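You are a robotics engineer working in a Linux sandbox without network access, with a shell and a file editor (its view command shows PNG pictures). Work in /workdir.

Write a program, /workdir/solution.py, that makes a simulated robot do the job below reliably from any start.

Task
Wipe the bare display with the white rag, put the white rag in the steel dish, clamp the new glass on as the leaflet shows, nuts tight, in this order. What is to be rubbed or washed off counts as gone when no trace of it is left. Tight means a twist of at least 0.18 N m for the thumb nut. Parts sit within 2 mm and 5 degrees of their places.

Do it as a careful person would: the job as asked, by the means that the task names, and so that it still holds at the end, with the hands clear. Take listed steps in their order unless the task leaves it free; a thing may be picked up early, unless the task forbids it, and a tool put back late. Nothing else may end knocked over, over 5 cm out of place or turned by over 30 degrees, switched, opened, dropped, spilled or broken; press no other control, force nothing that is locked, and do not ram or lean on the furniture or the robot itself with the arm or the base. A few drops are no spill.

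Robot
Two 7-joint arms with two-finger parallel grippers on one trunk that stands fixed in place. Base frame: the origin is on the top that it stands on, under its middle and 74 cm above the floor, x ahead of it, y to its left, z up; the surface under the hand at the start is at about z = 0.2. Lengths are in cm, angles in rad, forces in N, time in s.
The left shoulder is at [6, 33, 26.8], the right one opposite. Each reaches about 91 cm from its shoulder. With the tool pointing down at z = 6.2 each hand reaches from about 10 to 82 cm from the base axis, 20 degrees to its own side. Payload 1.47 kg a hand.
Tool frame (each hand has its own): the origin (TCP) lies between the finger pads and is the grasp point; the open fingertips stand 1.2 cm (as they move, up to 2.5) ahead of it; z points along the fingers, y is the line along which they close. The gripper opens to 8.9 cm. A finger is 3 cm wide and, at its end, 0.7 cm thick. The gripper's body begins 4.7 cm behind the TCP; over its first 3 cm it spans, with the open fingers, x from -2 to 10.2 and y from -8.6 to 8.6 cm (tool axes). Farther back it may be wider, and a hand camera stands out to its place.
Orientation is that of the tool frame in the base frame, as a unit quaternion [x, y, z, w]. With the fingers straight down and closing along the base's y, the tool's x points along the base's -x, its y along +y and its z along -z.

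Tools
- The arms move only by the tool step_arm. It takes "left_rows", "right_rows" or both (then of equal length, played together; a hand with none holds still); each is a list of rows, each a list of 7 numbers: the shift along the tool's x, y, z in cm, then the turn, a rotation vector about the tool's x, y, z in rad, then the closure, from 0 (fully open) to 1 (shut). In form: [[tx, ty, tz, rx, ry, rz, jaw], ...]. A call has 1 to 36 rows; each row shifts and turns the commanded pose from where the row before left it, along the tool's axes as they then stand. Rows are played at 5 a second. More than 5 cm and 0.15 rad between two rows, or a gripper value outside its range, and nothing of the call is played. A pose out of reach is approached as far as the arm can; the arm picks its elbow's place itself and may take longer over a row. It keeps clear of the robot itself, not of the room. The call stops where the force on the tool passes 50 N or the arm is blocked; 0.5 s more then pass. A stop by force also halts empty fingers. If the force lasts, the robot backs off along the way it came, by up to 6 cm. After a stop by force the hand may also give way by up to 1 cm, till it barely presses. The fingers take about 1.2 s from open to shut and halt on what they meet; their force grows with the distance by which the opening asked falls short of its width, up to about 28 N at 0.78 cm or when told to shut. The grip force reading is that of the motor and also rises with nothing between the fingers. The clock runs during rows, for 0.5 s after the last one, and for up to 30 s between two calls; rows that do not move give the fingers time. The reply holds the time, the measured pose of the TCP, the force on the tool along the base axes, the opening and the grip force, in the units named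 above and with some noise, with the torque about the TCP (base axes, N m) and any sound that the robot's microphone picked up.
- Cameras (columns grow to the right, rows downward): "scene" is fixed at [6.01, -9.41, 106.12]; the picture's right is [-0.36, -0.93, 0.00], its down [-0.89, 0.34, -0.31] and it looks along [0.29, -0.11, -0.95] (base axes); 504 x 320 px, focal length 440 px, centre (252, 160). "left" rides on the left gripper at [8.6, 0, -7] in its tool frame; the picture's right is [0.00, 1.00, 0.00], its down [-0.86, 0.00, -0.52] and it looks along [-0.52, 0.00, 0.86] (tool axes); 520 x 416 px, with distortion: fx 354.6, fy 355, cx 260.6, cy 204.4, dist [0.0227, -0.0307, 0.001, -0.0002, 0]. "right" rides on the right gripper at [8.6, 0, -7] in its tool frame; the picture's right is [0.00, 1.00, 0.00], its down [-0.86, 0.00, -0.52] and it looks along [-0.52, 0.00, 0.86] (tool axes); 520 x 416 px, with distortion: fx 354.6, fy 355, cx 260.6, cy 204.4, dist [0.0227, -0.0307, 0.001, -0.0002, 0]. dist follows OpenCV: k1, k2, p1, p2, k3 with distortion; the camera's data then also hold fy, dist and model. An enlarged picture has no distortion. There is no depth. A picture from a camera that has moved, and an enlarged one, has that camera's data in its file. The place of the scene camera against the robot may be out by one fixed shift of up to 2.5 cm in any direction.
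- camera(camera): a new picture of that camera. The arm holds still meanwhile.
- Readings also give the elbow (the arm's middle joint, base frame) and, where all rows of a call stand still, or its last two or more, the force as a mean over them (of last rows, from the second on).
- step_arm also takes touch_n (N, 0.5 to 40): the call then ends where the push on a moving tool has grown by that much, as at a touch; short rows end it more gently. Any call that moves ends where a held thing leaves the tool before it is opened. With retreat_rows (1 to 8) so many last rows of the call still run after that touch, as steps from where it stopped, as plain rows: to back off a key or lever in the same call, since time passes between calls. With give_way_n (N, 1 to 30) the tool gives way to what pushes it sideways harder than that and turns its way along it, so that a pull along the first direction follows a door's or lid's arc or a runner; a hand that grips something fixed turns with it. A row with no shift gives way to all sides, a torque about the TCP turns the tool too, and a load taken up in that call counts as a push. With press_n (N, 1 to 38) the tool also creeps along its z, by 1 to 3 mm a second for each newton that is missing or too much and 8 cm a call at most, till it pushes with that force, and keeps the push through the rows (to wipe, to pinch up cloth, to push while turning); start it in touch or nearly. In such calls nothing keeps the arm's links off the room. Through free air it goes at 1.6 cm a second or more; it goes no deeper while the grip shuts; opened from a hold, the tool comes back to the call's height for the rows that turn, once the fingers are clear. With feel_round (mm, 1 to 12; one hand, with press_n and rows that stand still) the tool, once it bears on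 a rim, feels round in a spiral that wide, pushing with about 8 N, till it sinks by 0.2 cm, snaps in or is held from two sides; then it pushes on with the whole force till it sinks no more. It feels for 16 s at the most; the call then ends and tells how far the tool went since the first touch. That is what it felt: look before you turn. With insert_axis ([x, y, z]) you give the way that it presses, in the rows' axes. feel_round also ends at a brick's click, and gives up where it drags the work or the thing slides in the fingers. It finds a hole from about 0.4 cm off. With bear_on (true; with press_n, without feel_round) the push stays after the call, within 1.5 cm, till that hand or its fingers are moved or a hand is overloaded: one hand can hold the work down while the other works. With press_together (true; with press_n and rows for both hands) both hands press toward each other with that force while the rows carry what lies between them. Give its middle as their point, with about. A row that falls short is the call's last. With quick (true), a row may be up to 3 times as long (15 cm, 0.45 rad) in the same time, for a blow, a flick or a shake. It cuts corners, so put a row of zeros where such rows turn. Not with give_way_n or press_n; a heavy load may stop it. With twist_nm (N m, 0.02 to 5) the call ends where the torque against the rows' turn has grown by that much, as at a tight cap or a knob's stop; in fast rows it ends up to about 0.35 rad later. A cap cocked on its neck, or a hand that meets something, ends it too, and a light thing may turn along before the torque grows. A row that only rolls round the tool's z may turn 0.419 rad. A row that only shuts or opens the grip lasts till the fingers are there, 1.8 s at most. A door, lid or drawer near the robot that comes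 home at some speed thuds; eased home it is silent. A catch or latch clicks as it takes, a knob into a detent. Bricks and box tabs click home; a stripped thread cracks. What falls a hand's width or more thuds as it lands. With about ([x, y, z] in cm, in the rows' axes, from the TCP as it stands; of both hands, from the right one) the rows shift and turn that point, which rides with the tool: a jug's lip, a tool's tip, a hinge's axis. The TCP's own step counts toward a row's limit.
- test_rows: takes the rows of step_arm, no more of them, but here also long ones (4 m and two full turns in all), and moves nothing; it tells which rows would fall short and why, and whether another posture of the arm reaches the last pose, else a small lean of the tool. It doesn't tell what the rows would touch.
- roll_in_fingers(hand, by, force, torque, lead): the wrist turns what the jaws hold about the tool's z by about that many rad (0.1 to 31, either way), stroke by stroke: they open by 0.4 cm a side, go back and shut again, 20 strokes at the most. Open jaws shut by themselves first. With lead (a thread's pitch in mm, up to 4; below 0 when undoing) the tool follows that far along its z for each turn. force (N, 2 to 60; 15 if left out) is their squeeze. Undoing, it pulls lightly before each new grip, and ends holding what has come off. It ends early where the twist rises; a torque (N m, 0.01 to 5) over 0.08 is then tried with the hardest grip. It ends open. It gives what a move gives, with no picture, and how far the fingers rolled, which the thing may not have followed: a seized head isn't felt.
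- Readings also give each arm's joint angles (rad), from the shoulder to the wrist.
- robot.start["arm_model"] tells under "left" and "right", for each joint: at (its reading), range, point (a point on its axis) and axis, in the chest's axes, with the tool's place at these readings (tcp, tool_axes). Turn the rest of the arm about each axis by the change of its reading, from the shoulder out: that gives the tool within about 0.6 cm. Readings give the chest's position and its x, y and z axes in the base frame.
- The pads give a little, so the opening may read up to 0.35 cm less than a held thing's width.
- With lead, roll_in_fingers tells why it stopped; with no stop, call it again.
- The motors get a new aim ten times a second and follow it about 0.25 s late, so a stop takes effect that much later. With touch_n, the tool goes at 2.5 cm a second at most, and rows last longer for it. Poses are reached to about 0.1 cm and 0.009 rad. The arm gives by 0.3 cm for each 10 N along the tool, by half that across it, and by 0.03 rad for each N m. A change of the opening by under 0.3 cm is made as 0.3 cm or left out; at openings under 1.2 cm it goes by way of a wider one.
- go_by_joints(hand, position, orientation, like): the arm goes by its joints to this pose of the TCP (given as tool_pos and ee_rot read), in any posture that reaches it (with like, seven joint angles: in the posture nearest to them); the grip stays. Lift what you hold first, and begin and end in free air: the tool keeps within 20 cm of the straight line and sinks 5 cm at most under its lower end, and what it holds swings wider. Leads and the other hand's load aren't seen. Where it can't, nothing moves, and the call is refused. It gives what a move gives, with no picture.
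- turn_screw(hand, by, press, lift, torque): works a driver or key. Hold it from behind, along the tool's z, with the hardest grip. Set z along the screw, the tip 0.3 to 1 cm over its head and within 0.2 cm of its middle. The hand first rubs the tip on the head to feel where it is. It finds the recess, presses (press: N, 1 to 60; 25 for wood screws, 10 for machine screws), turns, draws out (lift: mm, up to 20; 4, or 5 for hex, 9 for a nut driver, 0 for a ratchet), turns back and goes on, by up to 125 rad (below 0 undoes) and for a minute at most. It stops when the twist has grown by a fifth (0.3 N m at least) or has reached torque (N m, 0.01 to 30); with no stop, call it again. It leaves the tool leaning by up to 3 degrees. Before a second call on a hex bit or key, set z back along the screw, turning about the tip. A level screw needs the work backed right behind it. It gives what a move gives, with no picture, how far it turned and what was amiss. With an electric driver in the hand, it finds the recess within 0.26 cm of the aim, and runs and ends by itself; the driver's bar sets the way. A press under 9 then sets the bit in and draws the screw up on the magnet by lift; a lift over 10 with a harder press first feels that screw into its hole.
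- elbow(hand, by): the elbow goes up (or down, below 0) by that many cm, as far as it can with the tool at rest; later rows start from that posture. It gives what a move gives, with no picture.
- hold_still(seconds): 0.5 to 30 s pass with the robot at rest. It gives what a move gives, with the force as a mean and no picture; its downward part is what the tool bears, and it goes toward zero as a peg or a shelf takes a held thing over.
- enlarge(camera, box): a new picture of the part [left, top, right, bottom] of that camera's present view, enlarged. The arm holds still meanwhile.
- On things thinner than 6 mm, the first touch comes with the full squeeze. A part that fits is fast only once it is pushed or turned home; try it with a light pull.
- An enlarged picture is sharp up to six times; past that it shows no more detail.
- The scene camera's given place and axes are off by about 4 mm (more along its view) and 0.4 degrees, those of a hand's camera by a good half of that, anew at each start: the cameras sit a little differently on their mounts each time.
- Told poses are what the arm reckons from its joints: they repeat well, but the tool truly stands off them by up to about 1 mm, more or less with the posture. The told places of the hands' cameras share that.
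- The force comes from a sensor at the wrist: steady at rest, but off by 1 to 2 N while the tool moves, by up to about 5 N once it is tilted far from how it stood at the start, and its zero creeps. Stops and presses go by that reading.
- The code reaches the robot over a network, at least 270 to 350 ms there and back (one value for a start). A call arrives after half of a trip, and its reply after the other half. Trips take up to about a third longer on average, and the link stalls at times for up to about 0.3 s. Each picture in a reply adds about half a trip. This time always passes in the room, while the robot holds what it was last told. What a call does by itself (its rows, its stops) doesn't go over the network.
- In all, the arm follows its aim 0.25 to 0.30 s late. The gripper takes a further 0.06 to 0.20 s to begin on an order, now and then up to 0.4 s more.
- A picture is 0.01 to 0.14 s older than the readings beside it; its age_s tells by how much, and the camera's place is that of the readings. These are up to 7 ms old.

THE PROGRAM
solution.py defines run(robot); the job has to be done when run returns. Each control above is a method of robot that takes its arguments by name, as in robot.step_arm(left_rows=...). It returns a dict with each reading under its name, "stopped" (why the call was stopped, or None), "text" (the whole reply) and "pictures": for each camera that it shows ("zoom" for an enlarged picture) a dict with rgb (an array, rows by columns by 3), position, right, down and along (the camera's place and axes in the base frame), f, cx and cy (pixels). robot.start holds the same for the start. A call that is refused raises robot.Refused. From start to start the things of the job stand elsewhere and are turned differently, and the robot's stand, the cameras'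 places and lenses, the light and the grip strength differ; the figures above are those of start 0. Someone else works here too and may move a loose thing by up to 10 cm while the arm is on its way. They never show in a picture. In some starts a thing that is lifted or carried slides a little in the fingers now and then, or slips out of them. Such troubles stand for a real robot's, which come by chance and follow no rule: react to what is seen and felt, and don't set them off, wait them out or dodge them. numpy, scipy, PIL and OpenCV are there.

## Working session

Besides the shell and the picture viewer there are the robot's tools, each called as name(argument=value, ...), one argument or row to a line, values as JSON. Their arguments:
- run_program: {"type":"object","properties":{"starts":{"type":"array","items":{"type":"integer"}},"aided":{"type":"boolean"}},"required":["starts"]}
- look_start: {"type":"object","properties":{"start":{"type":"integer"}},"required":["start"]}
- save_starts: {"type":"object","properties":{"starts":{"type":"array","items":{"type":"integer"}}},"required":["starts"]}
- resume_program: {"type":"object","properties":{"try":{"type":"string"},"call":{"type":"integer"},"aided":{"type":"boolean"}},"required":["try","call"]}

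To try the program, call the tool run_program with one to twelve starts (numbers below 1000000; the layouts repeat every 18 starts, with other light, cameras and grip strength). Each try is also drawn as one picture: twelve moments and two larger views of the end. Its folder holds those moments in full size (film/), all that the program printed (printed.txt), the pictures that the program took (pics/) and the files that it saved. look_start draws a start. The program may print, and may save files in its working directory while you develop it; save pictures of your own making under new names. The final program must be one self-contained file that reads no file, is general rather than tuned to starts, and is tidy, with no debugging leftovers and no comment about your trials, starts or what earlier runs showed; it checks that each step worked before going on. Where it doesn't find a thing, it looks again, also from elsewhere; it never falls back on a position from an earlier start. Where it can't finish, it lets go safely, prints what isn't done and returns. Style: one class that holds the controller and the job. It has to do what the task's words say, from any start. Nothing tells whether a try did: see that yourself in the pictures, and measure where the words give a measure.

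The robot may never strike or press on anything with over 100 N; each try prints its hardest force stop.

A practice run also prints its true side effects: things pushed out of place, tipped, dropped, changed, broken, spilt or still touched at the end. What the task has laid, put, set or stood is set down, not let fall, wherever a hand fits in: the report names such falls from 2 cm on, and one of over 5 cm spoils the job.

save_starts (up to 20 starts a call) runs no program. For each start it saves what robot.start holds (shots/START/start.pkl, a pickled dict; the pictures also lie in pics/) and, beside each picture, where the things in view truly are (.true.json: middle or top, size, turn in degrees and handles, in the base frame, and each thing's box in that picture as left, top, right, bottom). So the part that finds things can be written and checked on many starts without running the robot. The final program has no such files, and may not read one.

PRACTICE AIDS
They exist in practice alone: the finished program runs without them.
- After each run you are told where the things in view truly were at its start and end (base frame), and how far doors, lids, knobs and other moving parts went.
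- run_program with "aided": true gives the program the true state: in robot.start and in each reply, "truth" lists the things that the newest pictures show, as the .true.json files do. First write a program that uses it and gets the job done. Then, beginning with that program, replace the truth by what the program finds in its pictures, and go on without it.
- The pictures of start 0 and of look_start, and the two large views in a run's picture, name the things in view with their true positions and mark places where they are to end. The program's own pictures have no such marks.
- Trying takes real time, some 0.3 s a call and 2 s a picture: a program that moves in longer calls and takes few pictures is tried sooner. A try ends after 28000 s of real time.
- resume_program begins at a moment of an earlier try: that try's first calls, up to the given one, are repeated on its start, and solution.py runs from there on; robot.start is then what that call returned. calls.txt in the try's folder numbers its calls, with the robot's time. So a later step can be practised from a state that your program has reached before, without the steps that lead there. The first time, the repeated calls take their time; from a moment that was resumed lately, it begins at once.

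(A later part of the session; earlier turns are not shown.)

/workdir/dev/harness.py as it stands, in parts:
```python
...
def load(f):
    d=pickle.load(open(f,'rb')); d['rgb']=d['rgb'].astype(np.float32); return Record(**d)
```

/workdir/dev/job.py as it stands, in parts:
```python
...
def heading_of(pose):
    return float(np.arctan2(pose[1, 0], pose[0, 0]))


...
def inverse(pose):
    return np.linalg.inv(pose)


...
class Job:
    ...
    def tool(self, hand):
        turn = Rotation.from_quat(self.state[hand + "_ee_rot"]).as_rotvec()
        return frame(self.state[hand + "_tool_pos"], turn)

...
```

View /workdir/dev/m.png

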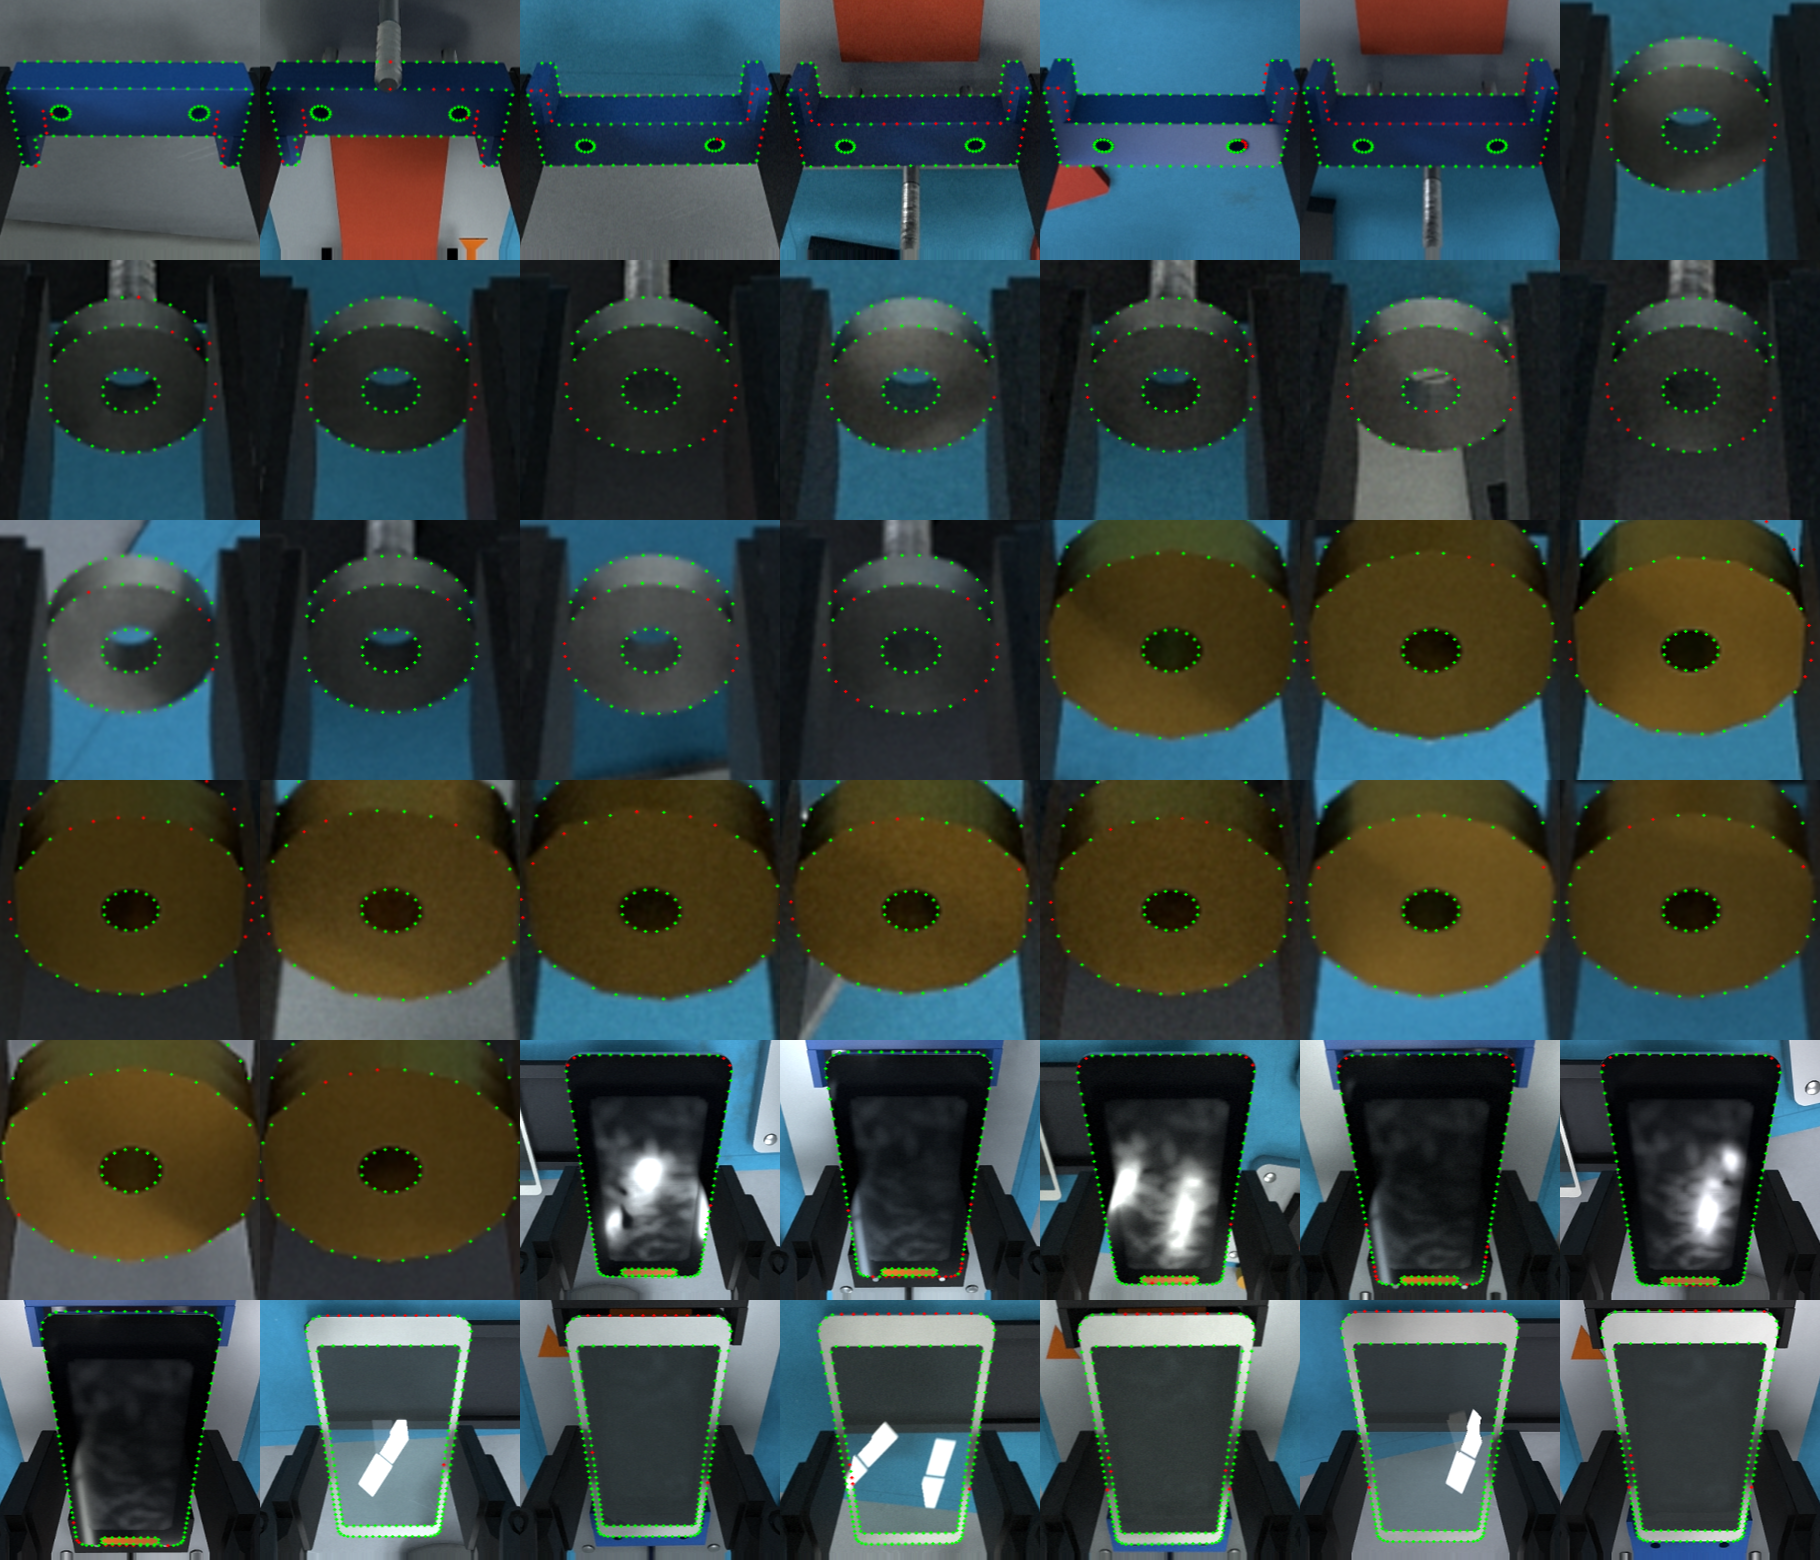

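```bash
cd /workdir && cat > dev/v7.py <<'E'
from off import *
for n in (0,5):
  for f in sorted(glob.glob(f'/workdir/runs/019_start{n}/v*.pkl'))[3:44:2]:
    v=load(f); m=inverse(v.tool)@v.told
    print(f[-26:],v.hand[0],v.tool[:3,3].round(2),'%4.0f'%np.degrees(heading_of(v.tool)),(m[:3,3]-(8.6,0,-7)).round(3),(v.tool[:3,:3]@(m[:3,3]-(8.6,0,-7))).round(3),Rotation.from_matrix(m[:3,:3]).as_euler('xyz',degrees=True).round(2))
E
python3 dev/v7.py; cat runs/019_start0/pics/$(ls runs/019_start0/pics | grep json | sed -n 8p)
```

```text
019_start0/v004_survey.pkl r [ 34.96 -21.98  32.  ]   90 [-0.12  -0.054 -0.042] [-0.054 -0.12   0.042] [-30.8   -0.16  90.06]
start0/v006_guide_held.pkl r [ 29.37 -68.89   9.75]   98 [-0.    -0.154 -0.015] [-0.153 -0.023  0.015] [-31.05  -0.13  90.05]
9_start0/v008_guide_in.pkl r [ 28.04 -31.63   3.43]  -90 [-0.     0.09  -0.031] [-0.09   0.     0.031] [-31.12   0.06  90.01]
19_start0/v010_display.pkl l [25.31 -6.36  9.89]   -3 [ 0.031 -0.019 -0.07 ] [0.032 0.017 0.07 ] [-31.25  -0.08  90.02]
art0/v012_display_over.pkl l [ 27.99 -25.     4.98]  -90 [-0.01  -0.084 -0.044] [0.084 0.01  0.044] [-31.3    0.12  90.08]
t0/v014_display_placed.pkl l [ 28.02 -24.99   9.77]  -91 [ 0.011 -0.066 -0.135] [ 0.067 -0.01   0.135] [-31.18   0.05  90.02]
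start0/v016_glass_held.pkl l [25.82  4.63  9.86]   -3 [ 0.039  0.004 -0.036] [ 0.039 -0.006  0.036] [-31.24  -0.11  90.  ]
9_start0/v018_glass_in.pkl l [ 27.94 -24.8    4.02]   90 [-0.03   0.075 -0.082] [ 0.072 -0.03   0.084] [-31.05  -0.1   90.06]
ns/019_start0/v020_pad.pkl r [ 39.57 -45.69   9.74]   40 [-0.167  0.005 -0.084] [-0.125 -0.111  0.084] [-31.2   -0.17  89.98]
9_start0/v022_pad_over.pkl r [ 27.97 -24.97   5.14]   90 [-0.059 -0.066 -0.007] [-0.066 -0.06   0.007] [-31.04  -0.15  89.97]
start0/v024_pad_placed.pkl r [ 27.91 -25.24   9.62]   89 [-0.09  -0.066 -0.   ] [-0.067 -0.089  0.   ] [-31.05  -0.07  89.97]
start0/v026_plate_held.pkl r [ 19.2  -51.33   9.86]   13 [-0.128  0.02   0.014] [-0.12  -0.049 -0.015] [-31.13  -0.16  90.  ]
9_start0/v028_plate_in.pkl r [ 28.01 -24.88   5.34]   90 [-0.069 -0.095 -0.003] [-0.095 -0.069  0.003] [-31.08  -0.12  90.05]
019_start0/v030_washer.pkl r [ 34.58 -54.9    9.77]   53 [-0.107 -0.042 -0.012] [-0.097 -0.06   0.012] [-31.21  -0.03  90.02]
tart0/v032_washer_over.pkl r [ 27.97 -34.56   8.56]   90 [-0.09  -0.1   -0.014] [-0.1   -0.09   0.014] [-30.99  -0.13  89.99]
rt0/v034_washer_placed.pkl r [ 27.98 -34.64   9.66]   91 [-0.093 -0.126  0.023] [-0.124 -0.095 -0.026] [-31.02  -0.13  89.98]
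tart0/v036_washer_held.pkl r [ 39.56 -36.87   9.76]  108 [-0.032 -0.068 -0.03 ] [-0.054 -0.051  0.03 ] [-31.    -0.06  90.04]
_start0/v038_washer_in.pkl r [ 27.93 -15.42   6.05]   89 [-0.058 -0.069  0.001] [-0.07  -0.057 -0.001] [-31.16  -0.18  90.1 ]
ns/019_start0/v040_nut.pkl l [47.29 -4.02  9.81]  -58 [-0.01  -0.03  -0.082] [0.02  0.025 0.082] [-31.23   0.03  90.  ]
9_start0/v042_nut_over.pkl l [ 27.98 -34.59   8.79]   90 [-0.04   0.056 -0.074] [ 0.056 -0.04   0.074] [-31.04  -0.06  90.06]
start0/v044_nut_rolled.pkl l [ 28.04 -34.64   7.45]  -74 [-0.042 -0.047 -0.067] [0.033 0.054 0.067] [-31.25  -0.    90.02]
019_start5/v004_survey.pkl r [ 35.01 -21.92  31.96]   90 [-0.15   0.11  -0.012] [ 0.11  -0.15   0.012] [-31.01   0.05  89.96]
start5/v006_guide_held.pkl r [ 48.05 -54.58   9.83]  -20 [ 0.111  0.081 -0.046] [ 0.077 -0.114  0.045] [-31.02   0.04  89.94]
9_start5/v008_guide_in.pkl r [ 27.97 -26.47   3.49]   90 [-0.119  0.082 -0.02 ] [ 0.081 -0.12   0.02 ] [-31.16  -0.04  89.86]
19_start5/v010_display.pkl l [23.22 -1.99  9.87]  -16 [-0.081  0.021 -0.093] [-0.084  0.001  0.093] [-31.12   0.03  90.03]
art5/v012_display_over.pkl l [ 28.01 -19.99   5.03]  -90 [-0.1    0.056  0.   ] [-0.056  0.1   -0.   ] [-31.16  -0.05  89.97]
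t5/v014_display_placed.pkl l [ 27.98 -19.99   9.85]  -90 [-0.069  0.037 -0.051] [-0.037  0.069  0.051] [-31.18  -0.07  89.97]
start5/v016_glass_held.pkl l [26.1   8.63  9.77]  -16 [-0.101 -0.022 -0.094] [-0.09   0.049  0.094] [-31.14   0.    89.92]
9_start5/v018_glass_in.pkl l [ 27.8  -20.1    4.42]   90 [ 0.02  -0.085 -0.071] [-0.085  0.022  0.07 ] [-31.18   0.07  89.87]
ns/019_start5/v020_pad.pkl r [ 37.66 -39.72   9.77]   95 [-0.124  0.085  0.02 ] [ 0.095 -0.116 -0.02 ] [-31.19   0.07  89.97]
9_start5/v022_pad_over.pkl r [ 27.91 -20.     5.22]  -90 [ 0.01  -0.1   -0.022] [ 0.099 -0.01   0.022] [-31.03  -0.09  89.95]
start5/v024_pad_placed.pkl r [ 28.09 -20.01   9.83]  -90 [ 0.04 -0.13  0.01] [ 0.13 -0.04 -0.01] [-30.99   0.11  89.95]
start5/v026_plate_held.pkl r [ 19.53 -45.98   9.78]   83 [-0.076  0.107  0.003] [ 0.096 -0.089 -0.003] [-31.23   0.03  89.96]
9_start5/v028_plate_in.pkl r [ 28.02 -20.04   5.32]  -90 [ 0.021 -0.138 -0.009] [ 0.138 -0.021  0.009] [-31.04  -0.1   89.91]
019_start5/v030_washer.pkl r [ 35.71 -64.78   9.81] -153 [-0.064 -0.062  0.002] [ 0.086 -0.026 -0.003] [-31.14  -0.11  90.34]
tart5/v032_washer_over.pkl r [ 28.03 -29.59   8.55]   90 [-0.09   0.06  -0.046] [ 0.06  -0.09   0.047] [-31.12   0.11  89.93]
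rt5/v034_washer_placed.pkl r [ 27.67 -30.29   9.5 ]   92 [-0.107  0.14  -0.004] [ 0.144 -0.102  0.005] [-31.19  -0.13  89.99]
tart5/v036_washer_held.pkl r [ 44.99 -25.04   9.81]  172 [-0.141 -0.039  0.048] [ 0.134 -0.058 -0.048] [-31.21  -0.01  89.93]
_start5/v038_washer_in.pkl r [ 27.93 -10.35   6.26]   90 [-0.089  0.09  -0.01 ] [ 0.09  -0.089  0.011] [-31.24   0.12  89.91]
ns/019_start5/v040_nut.pkl r [39.85 11.82  9.82]  130 [-0.186  0.052 -0.03 ] [ 0.159 -0.109  0.03 ] [-31.14   0.03  90.03]
9_start5/v042_nut_over.pkl r [ 28.02 -29.63   8.81]   90 [-0.12   0.098 -0.026] [ 0.098 -0.12   0.026] [-31.13   0.07  90.02]
start5/v044_nut_rolled.pkl r [ 27.97 -29.56   7.38]  106 [-0.134  0.072  0.015] [ 0.106 -0.109 -0.014] [-31.24   0.02  89.88]
{"position": [28.04, -60.49, 16.85], "right": [0.9908, 0.1355, -0.0037], "down": [0.1181, -0.8502, 0.5131], "along": [0.0664, -0.5088, -0.8583], "f": 354.6, "cx": 260.6, "cy": 204.4, "fy": 355.0, "dist": [0.0227, -0.0307, 0.001, -0.0002, 0], "model": "radial", "age_s": 0.027}
```

```bash
cd /workdir && ls -la . src dev runs | head -100 && wc -l src/*.py && cat dev/build.sh
```

```text
.:
total 36
drwxr-xr-x  8 agent agent 4096 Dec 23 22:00 .
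drwxr-xr-x 22 root  root  4096 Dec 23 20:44 ..
drwxr-xr-x  3 agent agent 4096 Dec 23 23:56 dev
drwxr-xr-x  2 agent agent 4096 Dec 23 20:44 pics
drwxr-xr-x 32 agent agent 4096 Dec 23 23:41 runs
drwxr-xr-x 26 agent agent 4096 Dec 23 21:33 shots
-rw-r--r--  1 agent agent 1091 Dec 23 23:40 solution.py
drwxr-xr-x  2 agent agent 4096 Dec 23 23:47 src
drwxr-xr-x  3 agent agent 4096 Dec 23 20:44 start0

dev:
total 5444
drwxr-xr-x 3 agent agent    4096 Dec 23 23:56 .
drwxr-xr-x 8 agent agent    4096 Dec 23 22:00 ..
drwxr-xr-x 2 agent agent    4096 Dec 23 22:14 __pycache__
-rw-r--r-- 1 agent agent    4287 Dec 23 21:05 base.py
-rw-r--r-- 1 agent agent      39 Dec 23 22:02 build.sh
-rw-r--r-- 1 agent agent     224 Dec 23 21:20 cal0.npy
-rw-r--r-- 1 agent agent    1428 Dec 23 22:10 cs.py
-rw-r--r-- 1 agent agent    5055 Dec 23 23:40 exp_mech.py
-rw-r--r-- 1 agent agent    2024 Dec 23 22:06 harness.py
-rw-r--r-- 1 agent agent   38351 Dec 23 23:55 job.py
-rw-r--r-- 1 agent agent    1248 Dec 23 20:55 kin.py
-rw-r--r-- 1 agent agent 3275280 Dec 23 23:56 m.png
-rw-r--r-- 1 agent agent 2142974 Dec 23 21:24 m2.png
-rw-r--r-- 1 agent agent     733 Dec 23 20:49 mont.py
-rw-r--r-- 1 agent agent    1811 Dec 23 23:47 off.py
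-rw-r--r-- 1 agent agent     543 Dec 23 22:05 show.py
-rw-r--r-- 1 agent agent     705 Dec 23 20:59 t1.py
-rw-r--r-- 1 agent agent    2381 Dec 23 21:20 t2.py
-rw-r--r-- 1 agent agent     703 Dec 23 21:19 t3.py
-rw-r--r-- 1 agent agent     944 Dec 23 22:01 tk.py
-rw-r--r-- 1 agent agent     322 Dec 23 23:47 v1.py
-rw-r--r-- 1 agent agent    1417 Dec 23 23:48 v2.py
-rw-r--r-- 1 agent agent    1320 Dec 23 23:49 v3.py
-rw-r--r-- 1 agent agent     449 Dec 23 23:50 v4.py
-rw-r--r-- 1 agent agent    2268 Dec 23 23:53 v5.py
-rw-r--r-- 1 agent agent     997 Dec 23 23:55 v6.py
-rw-r--r-- 1 agent agent     385 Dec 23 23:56 v7.py
-rw-r--r-- 1 agent agent    2086 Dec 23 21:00 vis.py

runs:
total 128
drwxr-xr-x 32 agent agent 4096 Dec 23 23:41 .
drwxr-xr-x  8 agent agent 4096 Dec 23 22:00 ..
drwxr-xr-x  4 agent agent 4096 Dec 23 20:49 002_start0
drwxr-xr-x  4 agent agent 4096 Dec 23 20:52 003_start0
drwxr-xr-x  4 agent agent 4096 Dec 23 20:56 004_start0
drwxr-xr-x  4 agent agent 4096 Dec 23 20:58 005_start0
drwxr-xr-x  4 agent agent 4096 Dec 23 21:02 006_start0
drwxr-xr-x  4 agent agent 4096 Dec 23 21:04 007_start0
drwxr-xr-x  4 agent agent 4096 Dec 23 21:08 008_start0
drwxr-xr-x  4 agent agent 4096 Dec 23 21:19 009_start0
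drwxr-xr-x  4 agent agent 4096 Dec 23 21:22 010_start0
drwxr-xr-x  4 agent agent 4096 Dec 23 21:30 011_start0
drwxr-xr-x  4 agent agent 4096 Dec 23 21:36 013_start7
drwxr-xr-x  4 agent agent 4096 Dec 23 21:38 014_start7
drwxr-xr-x  4 agent agent 4096 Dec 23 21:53 015_start4
drwxr-xr-x  4 agent agent 4096 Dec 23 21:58 016_start7
drwxr-xr-x  4 agent agent 4096 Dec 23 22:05 017_start13
drwxr-xr-x  4 agent agent 4096 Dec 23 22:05 017_start7
drwxr-xr-x  4 agent agent 4096 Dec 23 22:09 018_start0
drwxr-xr-x  4 agent agent 4096 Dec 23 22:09 018_start1
drwxr-xr-x  4 agent agent 4096 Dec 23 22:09 018_start12
drwxr-xr-x  4 agent agent 4096 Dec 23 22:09 018_start14
drwxr-xr-x  4 agent agent 4096 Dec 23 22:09 018_start15
drwxr-xr-x  4 agent agent 4096 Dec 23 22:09 018_start17
drwxr-xr-x  4 agent agent 4096 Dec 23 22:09 018_start2
drwxr-xr-x  4 agent agent 4096 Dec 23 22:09 018_start5
drwxr-xr-x  4 agent agent 4096 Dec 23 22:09 018_start6
drwxr-xr-x  4 agent agent 4096 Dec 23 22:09 018_start8
drwxr-xr-x  4 agent agent 4096 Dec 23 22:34 019_start0
drwxr-xr-x  4 agent agent 4096 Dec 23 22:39 019_start2
drwxr-xr-x  4 agent agent 4096 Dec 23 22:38 019_start5
drwxr-xr-x  4 agent agent 4096 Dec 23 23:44 020_start0

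src:
total 56
drwxr-xr-x 2 agent agent  4096 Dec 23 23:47 .
drwxr-xr-x 8 agent agent  4096 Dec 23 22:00 ..
-rw-r--r-- 1 agent agent  1466 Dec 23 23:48 a_head.py
-rw-r--r-- 1 agent agent  2184 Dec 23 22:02 b_geom.py
-rw-r--r-- 1 agent agent  3419 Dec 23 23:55 b_parts.py
-rw-r--r-- 1 agent agent 14127 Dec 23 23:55 b_sight.py
-rw-r--r-- 1 agent agent 14188 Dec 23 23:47 c_motion.py
-rw-r--r-- 1 agent agent  2967 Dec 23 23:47 d_vision.py
   30 src/a_head.py
   77 src/b_geom.py
   68 src/b_parts.py
  264 src/b_sight.py
  279 src/c_motion.py
   50 src/d_vision.py
  768 total
cd /workdir; cat src/*.py > dev/job.py
```

```bash
cd /workdir && cat src/a_head.py src/b_geom.py src/b_parts.py
```

```text
"""Wipe a phone display, put the rag away and clamp a new cover glass onto the display.

Lengths are in cm and angles in rad. Poses are 4 x 4 matrices in the base frame. A part's own
frame lies in the middle of its underside, x along its length. The jig's frame lies in the
middle of its red bed, x toward the fixed black guide.
"""
from types import SimpleNamespace as Record

import cv2
import numpy as np
from scipy.ndimage import distance_transform_edt
from scipy.spatial.transform import Rotation

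HANDS = ("left", "right")

# The robot. An arm is "upright" (wrist nearer to the shoulder than the tool, long reach) or
# "folded" (wrist beyond the tool), which lets it work close to its own column.
ARMS = (("right", "folded"), ("left", "upright"), ("right", "upright"))
FULL_OPENING = 8.89
COLUMN_RADIUS = 7.5
HOVER = 9.8             # height of the TCP at which fingers and load pass over the studs
WALL_FROM_JIG = 62.0    # free room to the right of the jig
PARKING = {ARMS[0]: (14.0, -57.0, 11.0), ARMS[1]: (28.0, 48.0, 22.0), ARMS[2]: (30.0, -56.0, 24.0)}

# The bench.
MAT = 0.2                           # height of the blue mat over the table
MAT_TINT = np.array([-0.70, 0.19])  # its log(red / green) and log(blue / green) in white light
BENCH = (0.0, -86.0, 66.0, 44.0)    # the part of the table that is searched: x, y to x, y
LEAFLET = Record(width=42.0, height=26.7, slope=np.radians(63))
STUD = Record(along=9.6, tip=5.7, thread=4.8, pitch_mm=1.0)


def wrap(angle):
    return (angle + np.pi) % (2 * np.pi) - np.pi


def frame(position=(0, 0, 0), turn=(0, 0, 0)):
    """The pose with this position and rotation vector."""
    pose = np.eye(4)
    pose[:3, :3] = cv2.Rodrigues(np.array(turn, float))[0]
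    pose[:3, 3] = position
    return pose


def level(x, y, z, heading=0.0):
    """The pose of something that lies flat."""
    return frame((x, y, z), (0, 0, heading))


def pointing_down(x, y, z, heading):
    """A tool pose with the fingers down and the hand's camera on the side of heading."""
    return level(x, y, z, heading) @ frame(turn=(np.pi, 0, 0))


def lifted(pose, by):
    return frame((0, 0, by)) @ pose


def at_height(pose, z):
    return lifted(pose, z - pose[2, 3])


def heading_of(pose):
    return float(np.arctan2(pose[1, 0], pose[0, 0]))


def tilt_of(pose):
    return float(np.arccos(min(1.0, abs(pose[2, 2]))))


def turn_of(pose):
    return Rotation.from_matrix(pose[:3, :3]).as_rotvec()


def inverse(pose):
    return np.linalg.inv(pose)


def apply(pose, points):
    return np.asarray(points, float) @ pose[:3, :3].T + pose[:3, 3]


def apart(a, b):
    """The level distance between two poses."""
    return float(np.hypot(*(a[:2, 3] - b[:2, 3])))


def fingertip(opening):
    """How far the fingertips stand ahead of the TCP; they swing on links of 5.5 cm."""
    return np.sqrt(5.5 ** 2 - (3.5465 - (FULL_OPENING - opening) / 2) ** 2) - 3.004


def mounted(view, mount):
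    """The camera's true pose, given how it sits off its told place on the tool."""
    return view.tool @ mount @ inverse(view.tool) @ view.told


def project(view, points, camera=None):
    """The pixels at which points of the base frame are seen."""
    seen = apply(inverse(view.camera if camera is None else camera), points)
    depth = np.maximum(seen[..., 2], 0.1)
    x, y = seen[..., 0] / depth, seen[..., 1] / depth
    k1, k2, p1, p2, k3 = view.lens
    r = np.minimum(x * x + y * y, 1.2)
    scale = 1 + r * (k1 + r * (k2 + r * k3))
    bent = [x * scale + 2 * p1 * x * y + p2 * (r + 2 * x * x), y * scale + p1 * (r + 2 * y * y) + 2 * p2 * x * y]
    return np.stack(bent, -1) * view.focal + view.centre


# ---------------------------------------------------------------------- the parts


def slab(length, width, radius=0.0, x=0.0):
    """The corners of a rounded rectangle, anticlockwise."""
    corners = []
    for quarter, (sx, sy) in enumerate(((1, 1), (-1, 1), (-1, -1), (1, -1))):
        for angle in (quarter + np.linspace(0, 1, 5 if radius else 1)) * np.pi / 2:
            corners.append((x + sx * (length / 2 - radius) + radius * np.cos(angle),
                            sy * (width / 2 - radius) + radius * np.sin(angle)))
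    return np.array(corners)


def disc(diameter, x=0.0, y=0.0, sides=32):
    angles = np.arange(sides) * 2 * np.pi / sides
    return np.c_[np.cos(angles), np.sin(angles)] * diameter / 2 / np.cos(np.pi / sides) + (x, y)


def bore(diameter, x=0.0, y=0.0):
    return disc(diameter, x, y, 16)[::-1]


def along_edge(corners, z):
    """Points on a polygon at height z, each with the direction that leads out of it."""
    points, normals = [], []
    for start, end in zip(corners, np.roll(corners, -1, 0)):
        length = np.linalg.norm(end - start)
        count = int(np.ceil(length / 0.4))
        for share in (np.arange(count) + 0.5) / count:
            points.append((*(start + share * (end - start)), z))
            normals.append(((end - start)[1] / length, (start - end)[0] / length, 0.0))
    return np.array(points), np.array(normals)


def make_kind(name, colour, outline, height, marks=(), **more):
    """What is known of one kind of thing.

    marks: further edges on its top; patches: the colours and shapes by which it is found;
    wall: how far down its sides reach; channels: the mixes of red, green and blue that show its edges;
    period: the turn after which it looks the same, 0 if it is round; rests: the height at which it lies.
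    """
    edges = [along_edge(corners, height) for corners in (outline, *marks)]
    points, normals = (np.concatenate(part) for part in zip(*edges))
    kind = Record(name=name, outline=outline, size=(*np.ptp(outline, axis=0), height), points=points,
                  normals=normals, rim=len(edges[0][0]), patches=[(colour, [outline, *marks])], wall=height,
                  channels=np.eye(3), period=np.pi, rests=MAT, count=1)
    vars(kind).update(more)
    return kind


PHONE = slab(12.4, 5.7, 0.6)
TAB = slab(0.6, 3.04, x=-5.77)
FORK = np.array([(-1.62, -3.4), (1.62, -3.4), (1.62, -2.88), (0.26, -2.88),
                 (0.26, 2.88), (1.62, 2.88), (1.62, 3.4), (-1.62, 3.4)])

BED = make_kind("bed", "red", slab(11.2, 4.6), 0.4, rests=1.4, wall=0.0, channels=np.array([[1.0], [-1], [0]]))
RAG = make_kind("rag", "cloth", slab(4.6, 5.0, 1.0), 1.9)
DISH = make_kind("dish", "grey", slab(12.5, 10.0, 1.3), 2.2)
GUIDE = make_kind("end guide", "blue", FORK, 1.2, [bore(0.55, -0.69, y) for y in (-2, 2)], period=2 * np.pi)
DISPLAY = make_kind("display", "black", PHONE, 0.3, [TAB], period=2 * np.pi, rests=1.3,
                    patches=[("black", [PHONE]), ("orange", [TAB])])
GLASS = make_kind("glass", "white", PHONE, 0.2, [slab(10.4, 5.08)[::-1]], rests=1.3)
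PAD = make_kind("pad", "red", slab(12.2, 5.5, 0.6), 0.75)
PLATE = make_kind("plate", "dark", slab(22.0, 5.0), 0.8, [bore(0.74, x) for x in (-STUD.along, STUD.along)])
WASHER = make_kind("washer", "white", disc(2.0), 0.5, [bore(0.67)], period=0, count=2)
NUT = make_kind("nut", "brass", disc(2.75), 1.4, [bore(0.62)], period=0, count=2, wall=1.0)
```

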